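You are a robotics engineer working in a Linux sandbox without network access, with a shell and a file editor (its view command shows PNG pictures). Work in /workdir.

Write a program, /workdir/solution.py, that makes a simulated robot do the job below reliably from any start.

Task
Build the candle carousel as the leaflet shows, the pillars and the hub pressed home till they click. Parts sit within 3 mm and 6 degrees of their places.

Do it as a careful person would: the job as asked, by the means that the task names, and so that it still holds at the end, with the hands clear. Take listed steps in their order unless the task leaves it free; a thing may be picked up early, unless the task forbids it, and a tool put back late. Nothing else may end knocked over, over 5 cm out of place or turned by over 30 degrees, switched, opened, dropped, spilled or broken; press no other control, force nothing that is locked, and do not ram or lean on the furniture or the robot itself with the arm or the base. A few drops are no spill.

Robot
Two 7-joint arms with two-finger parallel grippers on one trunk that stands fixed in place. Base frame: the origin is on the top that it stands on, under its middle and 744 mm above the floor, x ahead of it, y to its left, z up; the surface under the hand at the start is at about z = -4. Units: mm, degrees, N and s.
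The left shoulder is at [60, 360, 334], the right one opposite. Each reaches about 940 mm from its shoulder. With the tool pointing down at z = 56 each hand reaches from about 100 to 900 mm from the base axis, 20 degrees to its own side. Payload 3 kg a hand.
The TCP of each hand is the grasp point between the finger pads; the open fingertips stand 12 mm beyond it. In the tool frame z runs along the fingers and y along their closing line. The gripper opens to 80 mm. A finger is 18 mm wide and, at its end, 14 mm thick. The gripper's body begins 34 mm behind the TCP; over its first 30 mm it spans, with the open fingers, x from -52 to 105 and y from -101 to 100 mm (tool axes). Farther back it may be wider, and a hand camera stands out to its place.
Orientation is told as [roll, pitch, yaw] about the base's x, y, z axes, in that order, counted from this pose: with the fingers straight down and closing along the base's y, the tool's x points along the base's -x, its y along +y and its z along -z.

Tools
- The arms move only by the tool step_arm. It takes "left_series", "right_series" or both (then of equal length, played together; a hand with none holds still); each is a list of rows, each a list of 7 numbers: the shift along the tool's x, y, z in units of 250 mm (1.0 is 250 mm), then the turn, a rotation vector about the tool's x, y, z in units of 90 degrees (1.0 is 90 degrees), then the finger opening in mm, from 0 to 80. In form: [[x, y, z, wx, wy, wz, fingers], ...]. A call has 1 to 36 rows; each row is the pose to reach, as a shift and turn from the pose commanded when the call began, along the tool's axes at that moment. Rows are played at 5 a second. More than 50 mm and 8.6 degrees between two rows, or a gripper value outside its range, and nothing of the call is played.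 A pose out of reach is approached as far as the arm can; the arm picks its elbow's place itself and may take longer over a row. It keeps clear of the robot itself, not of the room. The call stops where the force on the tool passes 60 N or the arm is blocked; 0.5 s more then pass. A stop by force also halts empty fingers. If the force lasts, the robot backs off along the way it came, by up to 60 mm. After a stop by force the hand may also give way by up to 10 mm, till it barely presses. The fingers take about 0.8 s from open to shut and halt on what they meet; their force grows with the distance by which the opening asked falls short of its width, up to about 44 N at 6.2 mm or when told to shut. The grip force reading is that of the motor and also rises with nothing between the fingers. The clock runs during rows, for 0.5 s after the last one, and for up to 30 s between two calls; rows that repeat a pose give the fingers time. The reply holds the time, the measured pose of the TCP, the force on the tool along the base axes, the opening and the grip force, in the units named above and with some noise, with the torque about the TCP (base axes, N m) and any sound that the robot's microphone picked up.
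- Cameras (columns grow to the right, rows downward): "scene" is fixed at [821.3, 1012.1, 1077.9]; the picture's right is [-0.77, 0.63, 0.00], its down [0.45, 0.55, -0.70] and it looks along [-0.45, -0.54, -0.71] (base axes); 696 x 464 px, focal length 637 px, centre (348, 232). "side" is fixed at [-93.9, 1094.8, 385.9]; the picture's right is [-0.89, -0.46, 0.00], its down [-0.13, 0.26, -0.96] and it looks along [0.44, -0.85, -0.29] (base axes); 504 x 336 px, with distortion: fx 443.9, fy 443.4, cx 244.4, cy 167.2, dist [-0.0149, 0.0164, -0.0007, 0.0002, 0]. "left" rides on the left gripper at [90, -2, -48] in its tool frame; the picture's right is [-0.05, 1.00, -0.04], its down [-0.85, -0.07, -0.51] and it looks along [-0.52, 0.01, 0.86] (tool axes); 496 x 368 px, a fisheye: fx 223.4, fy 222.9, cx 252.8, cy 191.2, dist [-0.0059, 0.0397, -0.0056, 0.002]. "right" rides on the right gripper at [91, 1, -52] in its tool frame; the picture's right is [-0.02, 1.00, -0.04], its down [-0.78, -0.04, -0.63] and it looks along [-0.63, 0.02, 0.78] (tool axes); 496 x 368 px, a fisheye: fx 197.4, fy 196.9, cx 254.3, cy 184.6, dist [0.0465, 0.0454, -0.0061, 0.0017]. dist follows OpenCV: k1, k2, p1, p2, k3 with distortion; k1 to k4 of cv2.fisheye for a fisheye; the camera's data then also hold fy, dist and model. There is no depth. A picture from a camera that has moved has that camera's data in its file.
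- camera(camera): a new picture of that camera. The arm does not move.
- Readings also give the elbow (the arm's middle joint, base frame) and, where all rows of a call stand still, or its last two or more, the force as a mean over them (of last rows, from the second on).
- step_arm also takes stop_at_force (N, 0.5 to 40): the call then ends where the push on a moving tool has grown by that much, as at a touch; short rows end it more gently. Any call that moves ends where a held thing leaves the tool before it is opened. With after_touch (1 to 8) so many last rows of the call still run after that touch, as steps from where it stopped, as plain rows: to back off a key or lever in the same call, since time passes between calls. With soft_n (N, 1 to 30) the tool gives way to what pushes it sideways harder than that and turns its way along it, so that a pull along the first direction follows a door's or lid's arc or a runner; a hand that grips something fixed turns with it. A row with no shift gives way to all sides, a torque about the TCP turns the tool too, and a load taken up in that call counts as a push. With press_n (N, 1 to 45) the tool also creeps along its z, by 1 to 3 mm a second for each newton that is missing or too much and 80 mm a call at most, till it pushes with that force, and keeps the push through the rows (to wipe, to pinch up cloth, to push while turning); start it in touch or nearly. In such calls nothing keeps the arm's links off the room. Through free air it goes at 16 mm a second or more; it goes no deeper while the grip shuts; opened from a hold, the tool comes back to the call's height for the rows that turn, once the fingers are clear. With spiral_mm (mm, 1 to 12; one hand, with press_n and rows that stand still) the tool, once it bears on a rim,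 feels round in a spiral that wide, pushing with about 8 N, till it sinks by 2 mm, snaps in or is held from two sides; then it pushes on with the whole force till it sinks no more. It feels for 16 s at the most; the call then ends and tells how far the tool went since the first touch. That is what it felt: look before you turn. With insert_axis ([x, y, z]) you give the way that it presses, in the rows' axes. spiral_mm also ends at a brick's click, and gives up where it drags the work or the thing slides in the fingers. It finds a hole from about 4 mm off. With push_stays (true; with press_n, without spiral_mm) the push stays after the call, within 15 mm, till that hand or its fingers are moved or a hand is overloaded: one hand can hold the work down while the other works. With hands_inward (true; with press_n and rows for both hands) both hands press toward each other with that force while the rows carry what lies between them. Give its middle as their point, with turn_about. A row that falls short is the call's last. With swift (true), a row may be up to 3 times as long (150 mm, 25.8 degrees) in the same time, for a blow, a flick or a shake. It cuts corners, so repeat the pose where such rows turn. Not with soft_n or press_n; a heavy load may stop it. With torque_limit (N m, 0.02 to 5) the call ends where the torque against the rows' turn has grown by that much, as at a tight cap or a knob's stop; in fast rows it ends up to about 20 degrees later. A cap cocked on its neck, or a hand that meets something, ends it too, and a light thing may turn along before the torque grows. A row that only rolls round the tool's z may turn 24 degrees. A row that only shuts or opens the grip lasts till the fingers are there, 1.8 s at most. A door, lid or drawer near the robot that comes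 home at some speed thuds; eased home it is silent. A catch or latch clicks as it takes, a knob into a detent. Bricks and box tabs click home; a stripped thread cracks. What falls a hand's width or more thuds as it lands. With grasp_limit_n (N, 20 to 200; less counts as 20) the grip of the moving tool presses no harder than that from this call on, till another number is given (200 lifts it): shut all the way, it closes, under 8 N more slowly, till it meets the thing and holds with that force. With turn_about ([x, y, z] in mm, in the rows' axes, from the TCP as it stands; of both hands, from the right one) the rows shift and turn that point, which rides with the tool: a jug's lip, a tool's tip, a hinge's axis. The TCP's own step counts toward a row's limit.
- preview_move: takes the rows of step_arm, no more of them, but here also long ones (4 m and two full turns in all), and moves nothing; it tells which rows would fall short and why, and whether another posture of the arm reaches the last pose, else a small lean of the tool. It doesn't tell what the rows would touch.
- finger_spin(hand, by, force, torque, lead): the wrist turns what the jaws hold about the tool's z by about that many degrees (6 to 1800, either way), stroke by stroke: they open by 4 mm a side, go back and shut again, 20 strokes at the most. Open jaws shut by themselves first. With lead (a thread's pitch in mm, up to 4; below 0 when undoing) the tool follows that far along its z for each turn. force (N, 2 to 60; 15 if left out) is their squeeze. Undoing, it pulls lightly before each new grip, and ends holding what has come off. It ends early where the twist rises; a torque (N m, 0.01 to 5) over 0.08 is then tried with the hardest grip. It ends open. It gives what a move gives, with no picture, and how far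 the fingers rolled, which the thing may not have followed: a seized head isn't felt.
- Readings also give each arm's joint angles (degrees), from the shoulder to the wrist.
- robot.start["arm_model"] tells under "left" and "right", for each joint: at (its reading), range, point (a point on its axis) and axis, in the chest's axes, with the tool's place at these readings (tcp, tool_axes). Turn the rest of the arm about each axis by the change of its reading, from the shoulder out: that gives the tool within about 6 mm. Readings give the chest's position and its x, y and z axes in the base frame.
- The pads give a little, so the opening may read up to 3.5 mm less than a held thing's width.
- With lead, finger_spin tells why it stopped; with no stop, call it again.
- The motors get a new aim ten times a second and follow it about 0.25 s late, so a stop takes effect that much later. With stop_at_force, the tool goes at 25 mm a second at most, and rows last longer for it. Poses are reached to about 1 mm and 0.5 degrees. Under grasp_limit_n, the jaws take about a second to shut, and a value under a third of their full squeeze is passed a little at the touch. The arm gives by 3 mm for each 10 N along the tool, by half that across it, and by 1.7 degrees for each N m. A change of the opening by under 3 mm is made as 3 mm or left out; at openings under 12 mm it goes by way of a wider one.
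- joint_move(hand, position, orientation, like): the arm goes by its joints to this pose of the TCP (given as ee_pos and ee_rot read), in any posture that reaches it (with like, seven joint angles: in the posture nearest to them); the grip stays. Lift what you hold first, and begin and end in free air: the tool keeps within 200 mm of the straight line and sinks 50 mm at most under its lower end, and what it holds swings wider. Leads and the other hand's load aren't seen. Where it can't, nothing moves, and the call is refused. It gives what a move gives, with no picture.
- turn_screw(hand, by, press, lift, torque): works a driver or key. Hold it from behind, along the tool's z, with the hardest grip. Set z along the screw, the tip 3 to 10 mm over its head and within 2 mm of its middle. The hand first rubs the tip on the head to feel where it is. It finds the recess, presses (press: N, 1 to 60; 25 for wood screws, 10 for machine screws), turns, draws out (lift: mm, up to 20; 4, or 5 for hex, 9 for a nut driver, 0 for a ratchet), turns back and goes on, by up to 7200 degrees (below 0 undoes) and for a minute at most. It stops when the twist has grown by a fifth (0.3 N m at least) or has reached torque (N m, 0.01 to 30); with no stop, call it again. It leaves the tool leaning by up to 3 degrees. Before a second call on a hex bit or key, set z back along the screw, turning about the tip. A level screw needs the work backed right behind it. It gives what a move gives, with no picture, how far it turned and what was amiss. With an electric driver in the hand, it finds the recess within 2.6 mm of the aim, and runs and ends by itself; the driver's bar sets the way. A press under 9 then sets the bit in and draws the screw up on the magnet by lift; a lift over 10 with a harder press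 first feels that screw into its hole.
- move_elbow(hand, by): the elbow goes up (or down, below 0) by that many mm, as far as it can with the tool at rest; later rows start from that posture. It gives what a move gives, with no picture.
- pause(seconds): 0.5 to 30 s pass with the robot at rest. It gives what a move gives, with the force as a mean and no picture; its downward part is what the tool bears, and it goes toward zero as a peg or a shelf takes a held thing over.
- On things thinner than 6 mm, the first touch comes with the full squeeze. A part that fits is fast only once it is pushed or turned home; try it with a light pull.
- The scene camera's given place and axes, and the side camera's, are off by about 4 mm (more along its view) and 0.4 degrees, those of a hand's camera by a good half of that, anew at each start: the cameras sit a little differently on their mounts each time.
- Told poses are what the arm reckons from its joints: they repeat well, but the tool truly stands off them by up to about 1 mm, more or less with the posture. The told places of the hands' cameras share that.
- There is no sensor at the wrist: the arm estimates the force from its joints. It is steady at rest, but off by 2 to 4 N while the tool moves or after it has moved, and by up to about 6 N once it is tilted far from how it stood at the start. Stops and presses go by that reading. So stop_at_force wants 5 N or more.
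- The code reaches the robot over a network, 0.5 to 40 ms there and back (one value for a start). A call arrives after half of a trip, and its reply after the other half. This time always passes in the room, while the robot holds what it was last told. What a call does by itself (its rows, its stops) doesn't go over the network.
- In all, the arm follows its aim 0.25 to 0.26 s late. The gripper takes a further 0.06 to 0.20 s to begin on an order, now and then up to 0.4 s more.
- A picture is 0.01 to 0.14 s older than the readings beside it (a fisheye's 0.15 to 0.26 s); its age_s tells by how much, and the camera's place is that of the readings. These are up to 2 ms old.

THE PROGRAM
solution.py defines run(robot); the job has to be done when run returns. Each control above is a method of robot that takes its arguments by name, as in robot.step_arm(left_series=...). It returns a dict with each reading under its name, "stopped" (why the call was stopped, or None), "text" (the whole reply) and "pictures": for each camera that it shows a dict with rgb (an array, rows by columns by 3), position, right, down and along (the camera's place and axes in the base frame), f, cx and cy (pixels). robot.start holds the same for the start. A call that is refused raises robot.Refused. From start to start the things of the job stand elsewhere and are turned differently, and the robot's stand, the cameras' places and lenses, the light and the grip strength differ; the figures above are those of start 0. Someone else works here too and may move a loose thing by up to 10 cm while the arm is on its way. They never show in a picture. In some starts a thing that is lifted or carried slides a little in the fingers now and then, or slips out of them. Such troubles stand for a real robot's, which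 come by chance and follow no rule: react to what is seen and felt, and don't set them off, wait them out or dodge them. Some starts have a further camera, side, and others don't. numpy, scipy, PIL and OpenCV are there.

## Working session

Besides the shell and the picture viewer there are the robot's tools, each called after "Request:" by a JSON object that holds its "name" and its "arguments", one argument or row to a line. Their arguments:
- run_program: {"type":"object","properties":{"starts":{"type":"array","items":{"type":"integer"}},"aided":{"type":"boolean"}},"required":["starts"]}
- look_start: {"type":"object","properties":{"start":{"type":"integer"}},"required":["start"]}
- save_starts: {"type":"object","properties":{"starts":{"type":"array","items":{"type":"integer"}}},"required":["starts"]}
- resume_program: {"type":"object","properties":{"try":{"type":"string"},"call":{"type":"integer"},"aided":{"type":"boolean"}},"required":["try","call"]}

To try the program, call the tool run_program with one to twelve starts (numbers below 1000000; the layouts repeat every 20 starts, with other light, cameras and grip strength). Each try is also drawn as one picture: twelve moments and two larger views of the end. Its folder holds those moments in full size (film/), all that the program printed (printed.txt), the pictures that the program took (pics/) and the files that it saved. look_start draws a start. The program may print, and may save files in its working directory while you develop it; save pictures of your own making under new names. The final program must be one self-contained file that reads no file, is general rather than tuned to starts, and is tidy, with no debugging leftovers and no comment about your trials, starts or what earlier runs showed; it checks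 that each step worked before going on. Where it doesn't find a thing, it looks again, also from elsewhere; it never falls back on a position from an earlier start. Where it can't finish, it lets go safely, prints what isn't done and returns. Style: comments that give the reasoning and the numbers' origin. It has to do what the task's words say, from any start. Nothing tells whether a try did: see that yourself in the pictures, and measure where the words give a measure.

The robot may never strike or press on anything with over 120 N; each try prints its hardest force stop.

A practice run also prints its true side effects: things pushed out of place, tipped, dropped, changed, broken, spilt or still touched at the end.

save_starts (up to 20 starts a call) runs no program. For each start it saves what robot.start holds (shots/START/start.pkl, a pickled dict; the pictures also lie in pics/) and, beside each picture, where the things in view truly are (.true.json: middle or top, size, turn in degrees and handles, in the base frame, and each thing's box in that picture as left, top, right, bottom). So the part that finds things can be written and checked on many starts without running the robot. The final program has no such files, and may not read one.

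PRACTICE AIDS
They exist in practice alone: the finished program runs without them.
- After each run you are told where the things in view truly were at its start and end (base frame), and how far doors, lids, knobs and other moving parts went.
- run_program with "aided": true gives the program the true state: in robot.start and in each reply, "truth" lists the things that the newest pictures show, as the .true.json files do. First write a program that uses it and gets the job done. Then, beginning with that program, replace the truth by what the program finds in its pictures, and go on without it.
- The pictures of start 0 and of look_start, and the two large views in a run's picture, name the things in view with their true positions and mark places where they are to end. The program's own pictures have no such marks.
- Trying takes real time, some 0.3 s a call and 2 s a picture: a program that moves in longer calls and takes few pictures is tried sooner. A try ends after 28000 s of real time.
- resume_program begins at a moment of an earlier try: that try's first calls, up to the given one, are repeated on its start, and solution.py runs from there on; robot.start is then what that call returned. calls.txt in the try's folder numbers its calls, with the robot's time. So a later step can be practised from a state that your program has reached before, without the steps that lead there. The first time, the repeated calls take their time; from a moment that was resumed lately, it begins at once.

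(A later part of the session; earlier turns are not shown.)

```bash
cd /workdir/dev && cat > t24.py <<'EOF'
"leaflet search on first survey views"
import sys,pickle,os
from replay import replay
import numpy as np
run=sys.argv[1]
G=replay(run,int(sys.argv[2]),own=True); b=G['BUILDER']; globals().update({k:v for k,v in G.items() if k not in('print','run','sys')})
L=pickle.load(open(f'/workdir/runs/{run}/log.pkl','rb')); w=b.world
V=[View(b.arms[k['camera']=='right'].camera,o['pictures'][k['camera']],80) for n,k,o in L[:int(sys.argv[2])+1] if n=='camera']
sh=w.shapes['leaflet']
for g in likely_places(sh,V,w.stances('leaflet'),w.the('base').middle+(330,0,0),260)[:5]:
    S=w.sight_loose('leaflet',V,g); S2=w.sight_loose('leaflet',V,S.pose); print(P(g),w.is_free(sh,g),P(S.pose),round(S.agreement,2),S.count,P(S2.pose),round(S2.agreement,2))
    if 'best' not in globals() or S2.agreement>best.agreement: best=S2
ims=[]
for l in best.lines:
    im=l.view.raw[...,::-1].copy()
    for p,t,m in zip(l.view.pixels(apply(best.pose,l.points)),l.trust,l.misses(best.pose)): cv2.circle(im,tuple(np.round(p).astype(int)),1,(0,255,0) if t>.2 and abs(m)<1.3 else (0,0,255),-1)
    ims.append(im[::-1,::-1])
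c=3; ims+=[0*ims[0]]*(-len(ims)%c)
cv2.imwrite('/workdir/v/a.png',np.vstack([np.hstack(ims[i:i+c]) for i in range(0,len(ims),c)]))
EOF
rm -f ../v/a.png; python3 t24.py 021_start6 28
```

```text
[535.7  19.2  -1.8] lean 0.0 yaw 0.0 True [530.   13.2   4. ] lean 1.9 yaw 2.9 0.74 1088 [529.5  13.3   5.2] lean 2.4 yaw 3.1 0.74
[454.7 298.2  -1.8] lean 0.0 yaw 20.0 False [461.  304.7  -3.3] lean 1.4 yaw 20.4 0.15 1227 [462.8 308.   -6.6] lean 2.6 yaw 21.0 0.16
[373.7  37.2  -1.8] lean 0.0 yaw 20.0 False [372.   34.    0.4] lean 1.1 yaw 20.1 0.12 2478 [371.9  32.1   0.7] lean 2.3 yaw 19.4 0.13
[463.7 190.2  -1.8] lean 0.0 yaw 16.0 False [460.5 182.5  -5.9] lean 0.4 yaw 20.3 0.19 1792 [460.7 183.   -6.5] lean 1.0 yaw 21.3 0.18
[ 544.7 -142.8   -1.8] lean 0.0 yaw 0.0 True [ 538.  -139.4   -2.4] lean 0.8 yaw 1.6 0.35 702 [ 539.2 -138.2   -4.1] lean 1.4 yaw 1.3 0.38
```

View /workdir/v/a.png

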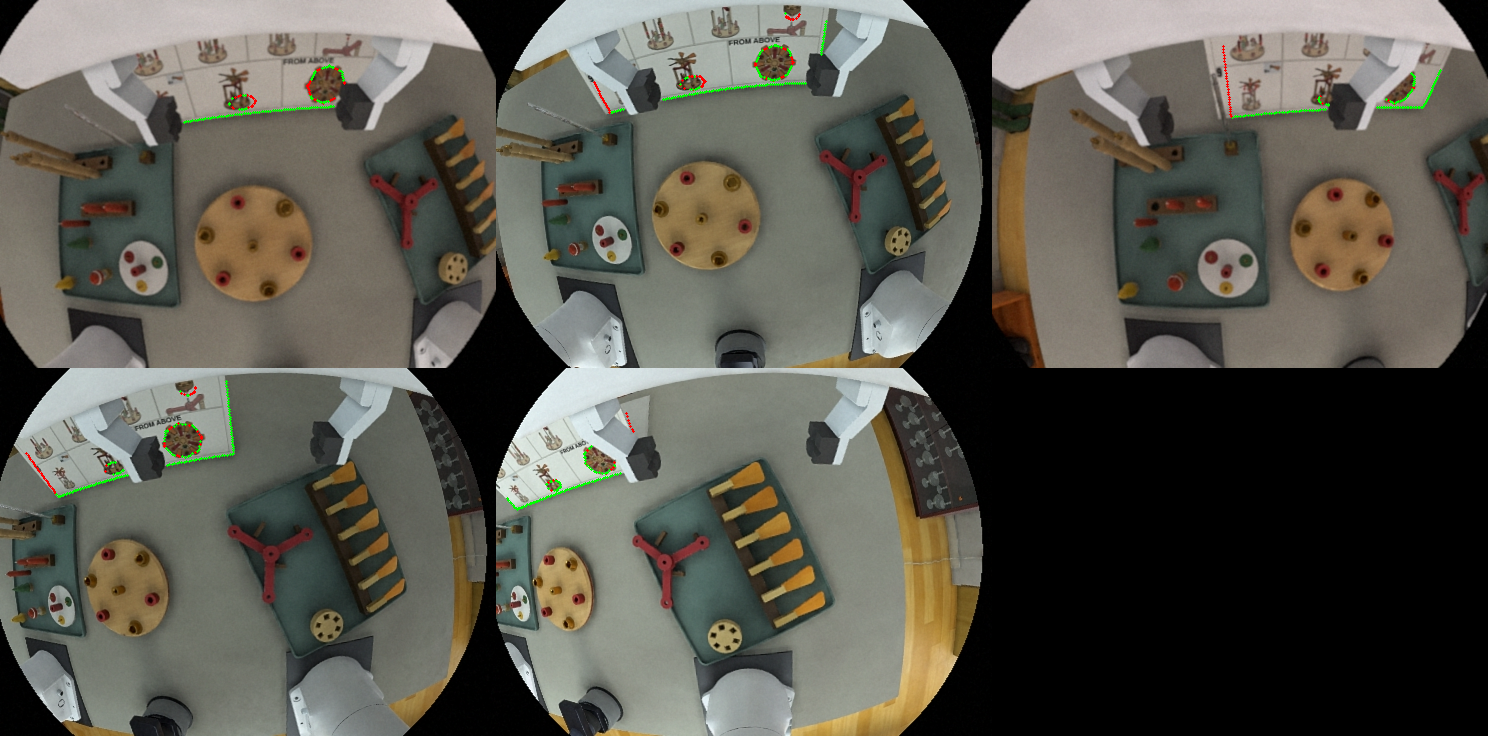

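```bash
cd /workdir/dev && grep search ../runs/021_start6/printed.txt | cut -c1-200 | head -11 | sed 's/\.0//g'; cat >> t24.py <<'EOF'
for t in w.things:
    if not w.is_free(sh,best.pose,[o for o in w.things if o is not t]): print('blocked by',t.kind,P(t.pose))
for k in (0.92,0.96,1,1.04,1.08,1.12):
    w.shapes['leaflet']=Shape(SOLIDS['leaflet'],k)
    R=[w.sight_loose('leaflet',V,upright((*best.pose[:2,3]+(0,dy),w.table),bearing(best.pose[:3,0]))) for dy in (-12,0,12)]; S=max(R,key=lambda s:s.agreement); print(k,P(S.pose),round(S.agreement,2))
print('scale',w.scale)
EOF
for s in 6 0 8 4; do python3 t24.py 021_start$s 29 | tail -8; done
```

```text
[28 31s]   search base {} [[302, 41, -3]] 0.9s
[28 31s]   search disc {} [[262, 242, 2]] 0.9s
[28 31s]   search crown {} [[348, -240, 14]] 0.5s
[28 31s]   search hub {} [[215, -330, 1]] 0.5s
[28 31s]   search vane {} [[367, -366, 11], [458, -331, 11], [412, -349, 11], [322, -384, 11], [278, -401, 10], [233, -419, 10]] 1.7s
[28 31s]   search pillar {} [[441, 370, 2], [484, 409, 2], [442, 337, 2]] 1.8s
[28 31s]   search tree {} [[308, 370, 2]] 0.5s
[28 31s]   search candle {} [[346, 368, 0], [372, 314, 2], [372, 269, 2]] 1.6s
[28 31s]   search toadstool {} [[248, 324, 1]] 0.6s
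[28 31s]   search bell {} [[224, 422, 2]] 0.7s
[28 31s]   search spindle {} [[539, 53, 3]] 4s
blocked by spindle [539.3  52.6   2.9] lean 5.4 yaw 120.2
0.92 [531.7   6.    1.9] lean 1.8 yaw 1.2 0.56
0.96 [531.4   7.4   4.6] lean 1.8 yaw 2.7 0.63
1 [530.   13.2   4.1] lean 2.0 yaw 2.9 0.73
1.04 [530.   18.5   1.4] lean 1.9 yaw 2.9 0.76
1.08 [533.3  21.5  -6.2] lean 1.8 yaw 2.1 0.75
1.12 [534.6  25.1 -11.8] lean 2.1 yaw 1.5 0.65
scale 0.9589211058030754
blocked by leaflet [572.5 178.2  -4.2] lean 1.4 yaw -5.3
0.92 [565.7 165.8   7.3] lean 1.1 yaw -5.7 0.77
0.96 [569.4 173.2   0.2] lean 0.6 yaw -5.5 0.86
1 [570.8 176.6  -2.3] lean 0.5 yaw -5.8 0.75
1.04 [571.3 181.8  -5.5] lean 0.9 yaw -5.4 0.66
1.08 [568.5 168.4  -0.5] lean 0.3 yaw -5.7 0.45
1.12 [566.1 163.4   1.6] lean 0.7 yaw -5.4 0.53
scale 0.9202560386028116
blocked by leaflet [552.3 -34.1   0.1] lean 0.7 yaw -0.0
0.92 [549.9  -5.7  -8.2] lean 0.7 yaw -5.4 0.21
0.96 [554.5 -17.1  -4. ] lean 0.2 yaw -0.4 0.91
1 [554.9 -25.6  -4.5] lean 0.2 yaw -0.4 0.36
1.04 [556.5 -34.2  -5. ] lean 0.2 yaw 0.0 0.49
1.08 [548.6 -20.8  -1.5] lean 0.9 yaw 0.1 0.42
1.12 [553.  -48.6  -3.6] lean 0.3 yaw -2.9 0.26
scale 0.9869120664065786Traceback (most recent call last):
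  File "/workdir/dev/t24.py", line 10, in <module>
    for g in likely_places(sh,V,w.stances('leaflet'),w.the('base').middle+(330,0,0),260)[:5]:
                                                     ~~~~~^^^^^^^^
  File "/workdir/runs/021_start4/solution.py", line 900, in the
    raise Failed(f"the {kind} was not found")
sol.Failed: the base was not found
```

```bash
cd /workdir/dev && cat > t25.py <<'EOF'
"spindle candidates"
import sys,pickle,os
from replay import replay
import numpy as np
for run in sys.argv[1:]:
    L=pickle.load(open(f'/workdir/runs/{run}/log.pkl','rb')); n0=[i for i,e in enumerate(L) if e[0]=='camera'][7]
    G=replay(run,n0,own=True); b=G['BUILDER']; globals().update({k:v for k,v in G.items() if k not in('print','run','sys')})
    w=b.world; w.things=[t for t in w.things if t.kind not in('spindle','leaflet')]
    V=[View(b.arms[k['camera']=='right'].camera,o['pictures'][k['camera']],80) for n,k,o in L[:n0+1] if n=='camera']
    sh=w.shapes['spindle']; out=[]
    for g in [g for g in likely_places(sh,V,w.stances('spindle'),*TABLE) if w.is_free(sh,g)][:14]:
        S=w.sight_loose('spindle',V,g); S=w.sight_loose('spindle',V,S.pose)
        foot=apply(S.pose,[polar(9,a,20) for a in range(0,360,45)]+[(0,0,28)])
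        vs=nearest(V,foot[0]); br=np.mean([likeness(View.sample(v.tint,v.pixels(foot)),PAINT['print']).mean() for v in vs])
        if S.agreement>.45: out.append(f'{S.pose[:2,3].round()} l{lean_of(S.pose):.0f} a{S.agreement:.2f} b{br:.2f}')
    print(run,[t['centre'][:2] for t in L[0][2]['truth'] if t['name']=='spindle'],*out,sep=' | ')
EOF
python3 t25.py 021_start6 021_start0 021_start1 021_start3 021_start5 2>&1 & python3 t25.py 021_start7 021_start8 021_start9 021_start10 021_start4 2>&1; wait
```

```text
021_start7 | [[419.0, 125.0]] | [423. 118.] l1 a0.45 b0.48
021_start8 | [[473.0, 208.0]] | [477. 210.] l2 a0.80 b0.97
021_start9 | [[474.0, 172.0]] | [472. 175.] l2 a0.84 b0.86 | [459. 327.] l2 a0.49 b0.56
021_start10 | [[503.0, 184.0]] | [500. 186.] l2 a0.86 b0.53
021_start4 | [[510.0, 120.0]] | [509. 119.] l1 a0.83 b0.59 | [502. 264.] l3 a0.52 b0.67
021_start6 | [[466.0, 223.0]] | [429. 360.] l2 a0.50 b0.22 | [555.  49.] l2 a0.52 b0.78 | [539.  53.] l5 a0.60 b0.72
021_start0 | [[481.0, 424.0]] | [477. 426.] l2 a0.89 b0.98 | [431. 559.] l1 a0.46 b0.63
021_start1 | [[457.0, 291.0]] | [454. 294.] l2 a0.85 b0.96 | [ 363. -772.] l2 a0.49 b0.77 | [457. 379.] l4 a0.50 b0.48 | [548.  73.] l3 a0.61 b0.78
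021_start3 | [[485.0, 197.0]] | [482. 199.] l3 a0.89 b0.79 | [455. 346.] l4 a0.55 b0.67 | [456. 292.] l3 a0.48 b0.45 | [579.  20.] l1 a0.46 b0.63
021_start5 | [[470.0, 148.0]] | [466. 145.] l2 a0.65 b0.89
```

```bash
cd /workdir/dev && cat > t26.py <<'EOF'
"zoom on true spindle in survey views"
from lab import *
rows=[]
for run in sys.argv[1:]:
    L=pickle.load(open(f'/workdir/runs/{run}/log.pkl','rb')); st=L[0][2]; w=World()
    class R: start=st
    arms={n:Arm(R,n,w) for n in('left','right')}
    t=[t for t in st['truth'] if t['name']=='spindle'][0]; c=vec(*t['centre']); foot=vec(*c[:2],t['foot_top_z'][0])
    V=[View(arms[k['camera']].camera,o['pictures'][k['camera']],80) for n,k,o in L[:32] if n=='camera'][:8]
    ims=[]
    for v in nearest(V,c,4):
        P=v.pixels(np.array([foot,foot+UP*200])); m=P.mean(0); r=max(np.abs(P-m).max()+18,30)
        M=np.array([[150/r,0,150-m[0]*150/r],[0,150/r,150-m[1]*150/r]]); ims.append(cv2.warpAffine(v.raw[...,::-1].copy(),M,(300,300),flags=cv2.INTER_CUBIC)[::-1,::-1])
    rows.append(np.hstack(ims))
cv2.imwrite('/workdir/v/a.png',np.vstack(rows))
EOF
rm -f ../v/a.png; python3 t26.py 021_start6 021_start7 021_start5
```

```text
(no output)
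```

View /workdir/v/a.png

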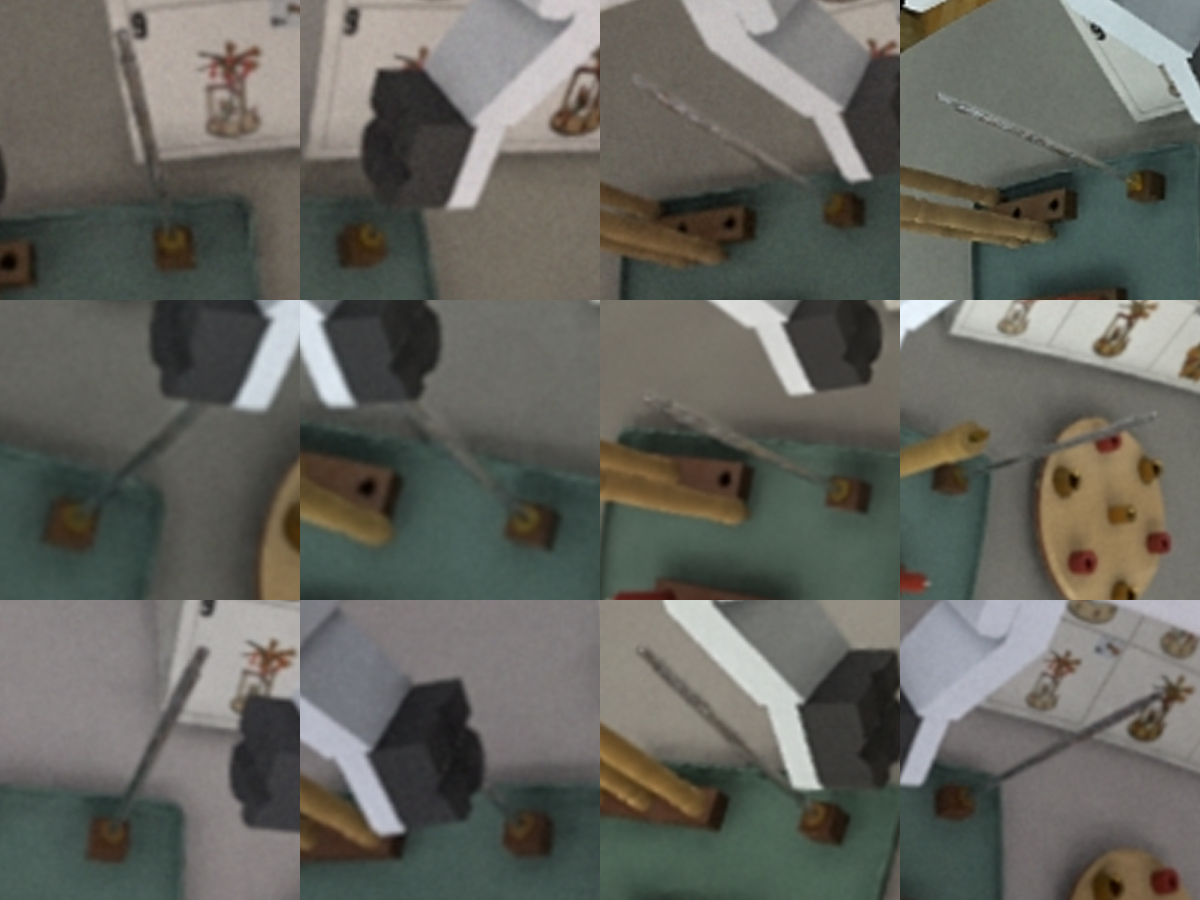

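```bash
cd /workdir/dev && cat > /tmp/e3.py <<'EOF'
import sys; sys.path.insert(0,'/workdir/dev')
from ed import *
# shapes
sub('d_','''        self.cones = np.array([data for kind''','''        self.scale = scale
        self.cones = np.array([data for kind''')
sub('e_','''FOOT = rod(''','''def tray_solids():
    """The right tray. Its origin is under the middle of the vanes' rack, which runs along x."""
    solids = box("tray", (-155, 155), (-116, 165), (0, 5)) + box("brown", (-137, 137), (-10, 10), (5, 28.5))
    for xs, ys in (((-155, -151), (-116, 165)), ((151, 155), (-116, 165)),
                   ((-155, 155), (-116, -112)), ((-155, 155), (161, 165))):
        solids += box("tray", xs, ys, (0, 17))
    return solids


COLLAR = rod("brass", 7, 26.8, 30)
FOOT = rod(''')
sub('e_','''(0.8, 215)])
    + rod("brass", 7, 26.8, 30),''','''(0.8, 215)]) + COLLAR,''')
sub('e_','''    "base": base_solids(),''','''    "tray": tray_solids(),
    "block": box("brown", (-10, 10), (-10, 10), (0, 24)) + COLLAR,  # the spindle stands in it
    "base": base_solids(),''')
# world
span('g_','COUNTS = {','TABLE = ','''COUNTS = {"base": 1, "leaflet": 1, "disc": 1, "crown": 1, "hub": 1, "vane": 6, "pillar": 3, "tree": 1, "candle": 3,
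          "toadstool": 1, "bell": 1, "spindle": 1, "tray": 1}
FLAT = ("base", "leaflet", "tray")  # they stand on the table itself and are never lifted
# After this turn about its axis a thing looks the same. The others are round.
PERIODS = {"base": 120, "crown": 120, "hub": 60, "disc": 360, "vane": 360, "leaflet": 360, "tray": 360, "block": 90}
''')
sub('g_','''        self.surveyed = False
        self.resize(0.96)''','''        self.surveyed = False
        self.shapes = {}
        self.resize(0.96)''')
sub('g_','''        self.shapes = {kind: Shape(solids, 1 if kind == "leaflet" else scale) for kind, solids in SOLIDS.items()}
''','''        self.shapes.update({kind: Shape(solids, scale) for kind, solids in SOLIDS.items() if kind != "leaflet"})
''')
sub('g_','''                points, radius = apply(SHEET, grid([0], range(-207, 208, 18), range(0, 300, 17))), 8
''','''                sheet = apply(SHEET, grid([0], range(-207, 208, 18), range(0, 300, 17)))
                points, radius = np.vstack([sheet, grid(range(0, 200, 18), (-207, 207), [0])]) * thing.shape.scale, 8
''')
sub('g_','''        foot = {"base": 0, "leaflet": 0, "crown": 11, "vane": 13.2}.get(kind, TRAY_FLOOR)  # on rests, in a rack''',
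'''        foot = 0 if kind in FLAT else {"crown": 11, "vane": 13.2}.get(kind, TRAY_FLOOR)  # on rests, in a rack''')
sub('g_','''        if kind == "leaflet":
            yaws = range(-24, 25, 4)''','''        if kind in ("leaflet", "tray"):
            yaws = range(-40, 41, 4)''')
sub('g_','return kind not in ("base", "leaflet") and (lean_of','return kind not in FLAT and (lean_of')
sub('g_','''        elif kind == "leaflet":
            doubt, reach = (15, 15, 3, 1, 1, 6), 3 * reach''','''        elif kind in ("leaflet", "tray"):
            doubt, reach = (15, 15, 1, 0.2, 0.2, 6), 3 * reach''')
sub('g_','''    def is_free(self, shape, T, without=()):
        """Whether a shape can be at T without reaching into a known thing."""
        for other, place in self.solids(without):
''','''    def is_free(self, shape, T):
        """Whether a shape can be at T without reaching into a known thing; the tray's holes aren't known."""
        for other, place in self.solids(self.all("tray")) if shape is not self.shapes["tray"] else []:
''')
sub('g_','''        shape, found, tried = self.shapes[kind], [], 0
''','''        shape, found, tried = self.shapes[kind], [], 0
        if kind == "spindle" and not fallen:  # steel may be as grey as the table, so its block is sought
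            for block in self.search("block", views, centre, span):
                leaning = hunt(shape, nearest(views, apply(block.pose, shape.middle), 4), block.pose,
                               (0.3, 0.3, 0, 1.5, 1.5, 0), shifted(block.pose, 28 * UP), self.solids())
                found.append(self.sight_loose(kind, views, leaning))
            return [seen for seen in found if seen.agreement > 0.3]
''')
span('g_','''            if missing:
                # The leaflet''','''    def is_gone''','''            if missing:
                found = self.search_leaflet(views) if kind == "leaflet" else self.search(kind, views, *TABLE, missing)
                self.things += [Thing(kind, self.shapes[kind], seen.pose) for seen in found]
        return all(len(self.all(kind)) == COUNTS[kind] for kind in kinds)

    def search_leaflet(self, views):
        """It stands behind the base, and its size varies apart from that of the parts."""
        found = []
        for size in (0.97, 1.0, 1.03, 0.94, 1.06, 0.91, 1.09):
            self.shapes["leaflet"] = shape = Shape(SOLIDS["leaflet"], size)
            found += [(seen, shape) for seen in self.search("leaflet", views, self.the("base").middle + (330, 0, 0), 260)]
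            if any(seen.agreement > 0.8 for seen, _ in found):
                break
        if not found:
            return []
        seen, self.shapes["leaflet"] = max(found, key=lambda pair: pair[0].agreement)
        return [seen]

''')
sub('g_','''            if tried > 20 + count or''','''            if tried > (3 if kind in FLAT else 20) + count or''')
sub('j_','thing.kind not in ("base", "leaflet") and','thing.kind not in FLAT and')
# arm
span('h_','''    def room(self''','''    def ways_up''','''    def riders(self, tool):
        return [(self.hand(self.width), tool)] + ([(self.held.shape, tool @ self.held.local)] if self.held else [])

    def room(self, tool, balls):
        """How far the hand and what it holds stay from the balls and above what isn't known."""
        return min(min(self.gap(shape, T, balls), apply(T, shape.skin)[:, 2].min() - self.world.floor)
                   for shape, T in self.riders(tool))

    def rooms(self, tool, balls):
        """How far they stay from the things, and from the robot, whose balls are the big ones."""
        return vec(*(min(self.gap(shape, T, balls[(balls[:, 3] > 30) == big]) for shape, T in self.riders(tool))
                     for big in (False, True)))

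    def is_clear(self, joints, balls):
        return self.room(self.chain.forward(joints)[0], balls) > TRAVEL_GAP and self.link_gap(joints, balls) > 5

    def can_step(self, goal):
        """Whether a short straight move to goal is free and within reach."""
        joints, balls = self.chain.solve(goal, self.joints), self.surroundings()
        return (self.chain.is_easy(joints) and self.link_gap(joints, balls) > 5
                and all(self.room(between(self.pose, goal, share), balls) > 8 for share in (0.25, 0.5, 0.75, 1)))

''')
sub('h_','room = self.room(path[0], balls)','room = self.rooms(path[0], balls)')
sub('h_','''all(self.room(between(path[-1], T, share), balls) > min(8, needed)''','''all((self.rooms(between(path[-1], T, share), balls) > np.minimum(8, needed)).all()''')
sub('h_','''        balls, start = self.surroundings(), self.pose
''','''        balls, start = self.surroundings(), self.pose
        needed = np.minimum(3, self.rooms(start, balls) - 4)
''')
sub('h_','self.room(higher, balls) < min(3, self.room(start, balls) - 4):','(self.rooms(higher, balls) < needed).any():')
sub('h_','''    def feel(self, goal, speed=25.0):''','''    def feel(self, goal, speed=25.0, force=7):''')
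sub('h_','stop_at_force=7)','stop_at_force=force)')
# plan
sub('i_','''    "tree": Grip((0, 0, 50), 16.5, 36, LEANING),''','''    "tree": Grip((0, 0, 33.5), 22.8, 40, LEANING),  # at the rim of a tier; its slopes would squeeze it out''')
sub('i_','''            picks = [(0, None, 0)]
            if not holder:
                around = {thing: arm.fixtures([thing]) for thing in things}
                stands = [(turned, Stand(arm, thing, grasps[turned], grip.opening, rise, around[thing], failures))
                          for thing in things for turned in turns]
''','''            picks = [(0, None, 0)]
            if not holder:
                around, hand = {thing: arm.fixtures([thing]) for thing in things}, arm.hand(grip.opening)
                stands = [(turned, Stand(arm, thing, T, grip.opening, rise, around[thing], failures))
                          for turned, T in grasps.items() if hand.distance(apply(inverse(T), skin)).min() > 2
                          for thing in things]
''')
sub('i_','''    kind, point = things[0].kind, vec(*grip.point) * world.scale''','''    kind, skin, point = things[0].kind, things[0].shape.skin, vec(*grip.point) * world.scale''')
sub('i_','rise = max(things[0].shape.skin[:, 2].max()','rise = max(skin[:, 2].max()')
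EOF
python3 /tmp/e3.py; cat > t27.py <<'EOF'
"first survey with the current src on recorded views"
import sys,pickle,time
from replay import replay
for run in sys.argv[1:]:
    L=pickle.load(open(f'/workdir/runs/{run}/log.pkl','rb')); n0=[i for i,e in enumerate(L) if e[0]=='camera'][7]
    G=replay(run,0,own=False); b=G['BUILDER']; globals().update({k:v for k,v in G.items() if k not in('print','run','sys')}); G['D']=lambda *a:None
    w=b.world; V=[]; t0=time.process_time(); G['REC'].truth=L[0][2].get('truth')
    for a in b.arms:
        own=[View(a.camera,o['pictures'][a.name],80) for n,k,o in L[:n0+1] if n=='camera' and k['camera']==a.name]
        a.camera.gains=np.median([white_balance(v.rgb) for v in own],axis=0); [v.balance() for v in own]; find_pads(a.camera,own); V+=own
    ok=b.lookout.find_base(V) and w.add_missing(V)
    out=[]
    for t in w.things:
        S=w.sight_loose(t.kind,V,t.pose,[t])
        if t.kind in('spindle','leaflet','tray') or S.agreement<.7: out.append(f'{t.kind} {S.agreement:.2f}'+(f' x{t.shape.scale}' if t.kind=='leaflet' else TR(t)[15:33] if t.kind!='tray' else str((inverse(t.pose)@np.mean([v.pose for v in w.all("vane")],0))[:3,3].round(1))))
    w.things=[t for t in w.things if t.kind!='spindle']
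    print(run,ok,*out,'blocks',[round(float(S.agreement),2) for S in w.search('block',V,*TABLE,3)],f'{time.process_time()-t0:.0f}s',sep=' | ')
EOF
python3 t27.py 021_start{6,0,1,3,5} 2>&1 | tail -8 & python3 t27.py 021_start{7,8,9,10,4} 2>&1 | tail -8; wait
```

```text
021_start6 | True | leaflet 0.74 x1.09 | spindle 0.78 [-2.6  0.  -0.6]  | tray 0.75[ 0.1 -0.7 14.9] | blocks | [0.64, 0.55] | 25s
021_start0 | True | leaflet 0.82 x1.0 | spindle 0.89 [ 0.8  1.  -2.1]  | tray 0.79[-0.7  0.4 13.4] | blocks | [0.8] | 17s
021_start1 | True | leaflet 0.81 x1.03 | spindle 0.86 [ 0.2 -0.3 -0.5]  | tray 0.82[-0.7 -1.4 15.6] | blocks | [0.81] | 24s
021_start3 | True | leaflet 0.73 x1.0 | spindle 0.88 [-0.8 -0.1 -2.1]  | tray 0.78[ 0.1 -0.4 12.4] | blocks | [0.8] | 26s
021_start5 | True | leaflet 0.73 x1.0 | spindle 0.82 [-0.1  0.3 -3. ]  | tray 0.73[-0.8  0.1 13.4] | blocks | [0.8] | 22s
021_start7 | True | leaflet 0.84 x1.06 | spindle 0.53 [ 5.6 -6.1 -1.3]  | tray 0.82[-0.5 -0.7 14.2] | blocks | [0.68, 0.58] | 19s
021_start8 | False | leaflet 0.79 x1.03 | spindle 0.79 [-0.3  0.3 -1.7]  | tray 0.72[-0.5  0.  14.6] | blocks | [0.7] | 26s
021_start9 | False | leaflet 0.74 x1.0 | spindle 0.87 [-1.3 -0.2 -1.5]  | tray 0.82[-0.2 -0.4 13.3] | blocks | [0.72] | 28s
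021_start10 | True | leaflet 0.80 x1.06 | spindle 0.85 [-0.5  0.9 -3.3]  | tray 0.73[-0.9  0.4 13.2] | blocks | [0.79] | 25s
021_start4 | True | leaflet 0.78 x0.97 | spindle 0.83 [-1.1  0.3 -2.3]  | tray 0.83[ 0.3 -0.8 14.2] | blocks | [0.79, 0.61] | 24s
```

```bash
cd /workdir/dev && cat > /tmp/e4.py <<'EOF'
import sys; sys.path.insert(0,'/workdir/dev')
from ed import *
span('g_','''        if kind == "spindle" and not fallen:''','''        for guess in likely_places''','''        if kind == "spindle" and not fallen:
            return self.search_spindle(views, centre, span)
''')
sub('g_','''    def search_leaflet(''','''    def search_spindle(self, views, centre, span):
        """Steel may be as grey as the table, so the spindle is sought where its block seems to be."""
        shape, found = self.shapes["spindle"], []
        for block in self.search("block", views, centre, span, 3):
            leaning = hunt(shape, nearest(views, apply(block.pose, shape.middle), 4), block.pose,
                           (0.3, 0.3, 0, 1.5, 1.5, 0), shifted(block.pose, 28 * UP), self.solids())
            seen = self.sight_loose("spindle", views, leaning)
            found += [(2 * block.agreement + seen.agreement, seen)] if seen.agreement > 0.35 else []
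        return [max(found, key=lambda pair: pair[0])[1]] if found else []

    def search_leaflet(''')
EOF
python3 /tmp/e4.py; sed -i "s/    w.things=\[t for t in w.things if t.kind!='spindle'\]/    out+=[k for k in COUNTS if len(w.all(k))<COUNTS[k]]; w.things=[t for t in w.things if t.kind!='spindle']/" t27.py; python3 t27.py 021_start8 | tail -3 & python3 t27.py 021_start9 | tail -3; wait; grep -h search ../runs/021_start[89]/printed.txt | cut -c1-110 | sed 's/\.0//g' | grep -v 'vane\|disc\|hub\|leaflet\|spindle'
```

```text
021_start8 | False | leaflet 0.79 x1.03 | spindle 0.79 [-0.3  0.3 -1.7]  | tray 0.72[-0.5  0.  14.6] | pillar | blocks | [0.7] | 26s
021_start9 | False | leaflet 0.74 x1.0 | spindle 0.87 [-1.3 -0.2 -1.5]  | tray 0.82[-0.2 -0.4 13.3] | toadstool | blocks | [0.72] | 29s
[29 33s]   search base {} [[393, -52, 1]] 0.9s
[29 33s]   search crown {} [[423, -309, 12]] 0.4s
[29 33s]   search pillar {} [[482, 415, 1], [479, 312, 2]] 3.3s
[29 33s]   search tree {} [[279, 390, -0]] 0.5s
[29 33s]   search candle {} [[362, 364, -1], [361, 306, -1], [384, 260, -0]] 0.8s
[29 33s]   search toadstool {} [[248, 428, -2]] 0.7s
[29 33s]   search bell {} [[221, 338, -1]] 0.7s
[55 76s]   search pillar {} [[480, 364, 2]] 3.3s
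[67 96s]   search base {} [('[435.5  -3.2  -3.2] lean 0 yaw -1.2', 0.97)] 0.3s
[29 33s]   search base {} [[336, -43, -14]] 2.7s
[29 33s]   search crown {} [[405, -307, 9]] 0.6s
[29 33s]   search pillar {} [[474, 270, -2], [476, 366, -2], [475, 318, -2]] 1.7s
[29 33s]   search tree {} [[273, 367, -3]] 0.5s
[29 33s]   search candle {} [[405, 217, -3], [387, 309, -2], [386, 264, -2]] 0.9s
[29 33s]   search toadstool {} [] 2.6s
[29 33s]   search bell {} [[257, 294, -3]] 0.7s
[55 77s]   search toadstool {} [[322, 306, -1]] 2.7s
```

```bash
cd /workdir && cat > dev/stat.py <<'EOF'
"stat.py NNN..: lowest agreements by kind"
import sys,glob,re,collections
R=collections.defaultdict(list)
for b in sys.argv[1:]:
  for f in glob.glob(f'/workdir/runs/{b}_*/printed.txt'):
    for m in re.finditer(r' (held|sight|check) (\w+) agr ([\d.]+) n (\d+)(.*)',open(f).read()):
        R[m[1],m[2]+('*' if m[1]=='sight' and 'in seat' in m[5] else '')].append((float(m[3]),f.split('/')[3].split('start')[1],int(m[4])))
for k,v in sorted(R.items()):
    v.sort()
    if v[0][0]<.8: print(*k,len(v),'med',v[len(v)//2][0],' '.join(f'{a}(s{s},n{n})' for a,s,n in v[:5] if a<.8))
EOF
python3 dev/stat.py 021; grep -h 'held spindle\|held disc\|held crown' runs/021*/printed.txt | sed 's/  */ /g; s/^[^ ]* [^ ]* held//; s/rot.*foot \(.*\) w .*mid-mine/foot \1 true/; s/foot [0-9.]* tilt.*//' | awk 'NR%2==0' | sort | cut -c1-110
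```

```text
check candle 24 med 0.9 0.78(s0,n15)
check hub 7 med 0.87 0.78(s5,n348)
check spindle 9 med 0.82 0.58(s0,n81) 0.62(s7,n73) 0.71(s1,n73) 0.76(s5,n71)
check toadstool 9 med 0.84 0.62(s3,n54) 0.68(s8,n46)
check tree 9 med 0.92 0.77(s3,n62)
check vane 35 med 0.94 0.68(s5,n182) 0.79(s4,n166)
held bell 18 med 0.91 0.6(s5,n37) 0.76(s8,n34)
held disc 36 med 0.91 0.64(s10,n334) 0.65(s3,n363) 0.66(s3,n364) 0.67(s10,n336) 0.73(s8,n378)
held hub 14 med 0.78 0.64(s0,n343) 0.67(s0,n343) 0.71(s5,n359) 0.72(s10,n472) 0.74(s5,n357)
held pillar 47 med 0.93 0.46(s1,n111) 0.47(s1,n130) 0.78(s5,n117)
held toadstool 18 med 0.92 0.79(s8,n75)
held tree 18 med 0.92 0.7(s1,n30) 0.73(s1,n30) 0.74(s10,n34)
sight base 519 med 0.93 0.02(s10,n248) 0.74(s8,n177) 0.76(s8,n267) 0.77(s5,n179) 0.78(s3,n137)
sight crown 14 med 0.99 0.75(s9,n613)
sight crown* 124 med 0.97 0.02(s10,n248)
sight disc 20 med 0.94 0.46(s1,n715)
sight disc* 96 med 0.82 0.61(s10,n632) 0.62(s10,n583) 0.62(s10,n1206) 0.62(s8,n582) 0.63(s4,n575)
sight hub 16 med 0.87 0.67(s0,n698) 0.72(s5,n312) 0.73(s5,n678) 0.78(s10,n820) 0.79(s0,n334)
sight hub* 110 med 0.73 0.02(s10,n248) 0.65(s4,n1931) 0.65(s4,n2701) 0.66(s0,n3640) 0.66(s0,n5089)
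sight spindle 18 med 0.88 0.56(s5,n69) 0.78(s5,n172)
sight spindle* 67 med 0.84 0.13(s8,n36) 0.16(s4,n57) 0.2(s7,n30) 0.21(s3,n27) 0.22(s5,n30)
sight toadstool 18 med 0.92 0.78(s5,n44)
sight vane 77 med 0.97 0.72(s9,n231) 0.77(s9,n227)
 crown agr 0.92 n 336 tcp [-0. -0.1 -0. ] foot [ 0. -0.1 -0. ] true [-31.5 0.3 -0.6] 
 crown agr 0.94 n 293 tcp [ 0.1 0.2 -0.2] foot [ 0.1 0.1 -0.2] true [-13.5 26.2 -1.3] 
 crown agr 0.95 n 365 tcp [-0. 0. -0.] foot [ 0. 0. -0.] true [30.2 5.4 -1.5] 
 crown agr 0.96 n 280 tcp [0.1 0. 0. ] foot [ 0.1 -0. 0. ] true [-27.9 -10.2 -1.5] 
 crown agr 0.98 n 318 tcp [ 0.1 -0.1 -0.1] foot [ 0.1 -0. -0.1] true [ 6.6 28.9 -1.5] 
 crown agr 0.98 n 343 tcp [ 0. -0.1 -0. ] foot [ 0. -0. -0.] true [-0.5 0.4 -2.5] 
 crown agr 0.99 n 359 tcp [-0. 0.1 0. ] foot [-0. 0. 0.] true [ 8.6 28.1 -0.6] 
 disc agr 0.64 n 334 tcp [-0. 0. 0.] foot [-0. -0. -0.] true [-0.8 -0.3 0.3] 
 disc agr 0.65 n 363 tcp [-0. 0. 0.] foot [-0. 0. 0.] true [-1.3 -0.4 0.5] 
 disc agr 0.73 n 380 tcp [ 0. -0. -0.] foot [ 0. 0.1 -0.1] true [ 1.7 0.2 -0.6] 
 disc agr 0.85 n 377 tcp [-0. -0. 0.] foot [-0. -0. 0.] true [-0.3 -1.7 -0.2] 
 disc agr 0.87 n 394 tcp [ 0. -0. -0.] foot [-0. 0. -0.] true [-0.5 -0.2 -0.2] 
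 disc agr 0.88 n 395 tcp [-0. -0. 0.] foot [-0. 0. 0.] true [-0.1 0.4 -0.8] 
 disc agr 0.90 n 344 tcp [-0. -0. -0.] foot [-0. -0. 0.] true [0.3 0.5 0. ] 
 disc agr 0.91 n 343 tcp [-0. 0.1 0. ] foot [-0. -0. 0.] true [-0.1 0.8 0.6] 
 disc agr 0.91 n 369 tcp [-0. -0. 0.] foot [ 0. -0. 0.] true [ 0.3 -0.2 -0.5] 
 disc agr 0.91 n 401 tcp [-0. 0. -0.] foot [ 0. -0. -0.] true [ 1.3 -0.2 0.5] 
 disc agr 0.92 n 340 tcp [-0. 0. 0.] foot [-0. 0. 0.] true [-0.5 -1.5 -0.7] 
 disc agr 0.93 n 333 tcp [ 0. 0. -0.] foot [ 0. 0. -0.] true [-0.3 -0. 0.3] 
 disc agr 0.93 n 381 tcp [ 0. -0.3 0. ] foot [-0. -0.1 -0. ] true [-0.5 0.2 -0.5] 
 disc agr 0.96 n 406 tcp [ 0.1 -0. -0. ] foot [-0. 0. -0.] true [ 0.4 -0.2 -0.9] 
 disc agr 0.97 n 373 tcp [ 0. -0. -0.1] foot [ 0. 0. -0.1] true [-0.6 -0.2 -0.8] 
 disc agr 0.97 n 392 tcp [-0. -0. 0.] foot [-0. -0. 0.] true [-0.8 0.6 0.5] 
 disc agr 0.99 n 371 tcp [ 0.1 -0. -0. ] foot [-0. 0. -0.] true [-0.3 0.4 -0.8] 
 disc agr 0.99 n 411 tcp [ 0. -0. -0.] foot [-0. -0. -0.] true [-0.3 -0.2 -1.5] 
 spindle agr 0.84 n 97 tcp [-0.1 0. 0. ] foot [-0.1 -0. 0. ] true [ 1.5 -1.9 -2.2] 
 spindle agr 0.86 n 99 tcp [-0.1 -0. -0.3] foot [ 0.1 0.1 -0.3] true [-0.5 0.3 -1. ] 
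 spindle agr 0.87 n 100 tcp [0.1 0. 0.3] foot [-0.1 -0. 0.3] true [ 0.5 -0.9 -0.8] 
 spindle agr 0.87 n 98 tcp [-0.3 -0.1 -0.8] foot [ 0. 0.1 -0.8] true [-0.9 -0.1 -0.6] 
 spindle agr 0.87 n 99 tcp [-0.1 -0.1 -0.3] foot [ 0.7 -0.1 -0.3] true [-1.2 1.6 -2.7] 
 spindle agr 0.89 n 100 tcp [-0.2 -0.1 -0.2] foot [ 0.3 0.1 -0.2] true [ 0.4 0.1 -1.9] 
 spindle agr 0.89 n 114 tcp [ 0. -0. 0.] foot [ 0.1 -0. 0. ] true [ 0.9 -0.9 -0.5] 
 spindle agr 0.90 n 101 tcp [0. 0.1 0. ] foot [ 0.5 -0.1 0. ] true [ 0.8 -0.4 -1.8] 
 spindle agr 0.92 n 104 tcp [-0.1 0. -0. ] foot [-0.2 -0. -0. ] true [ 0.2 0.4 -1.6] 
```

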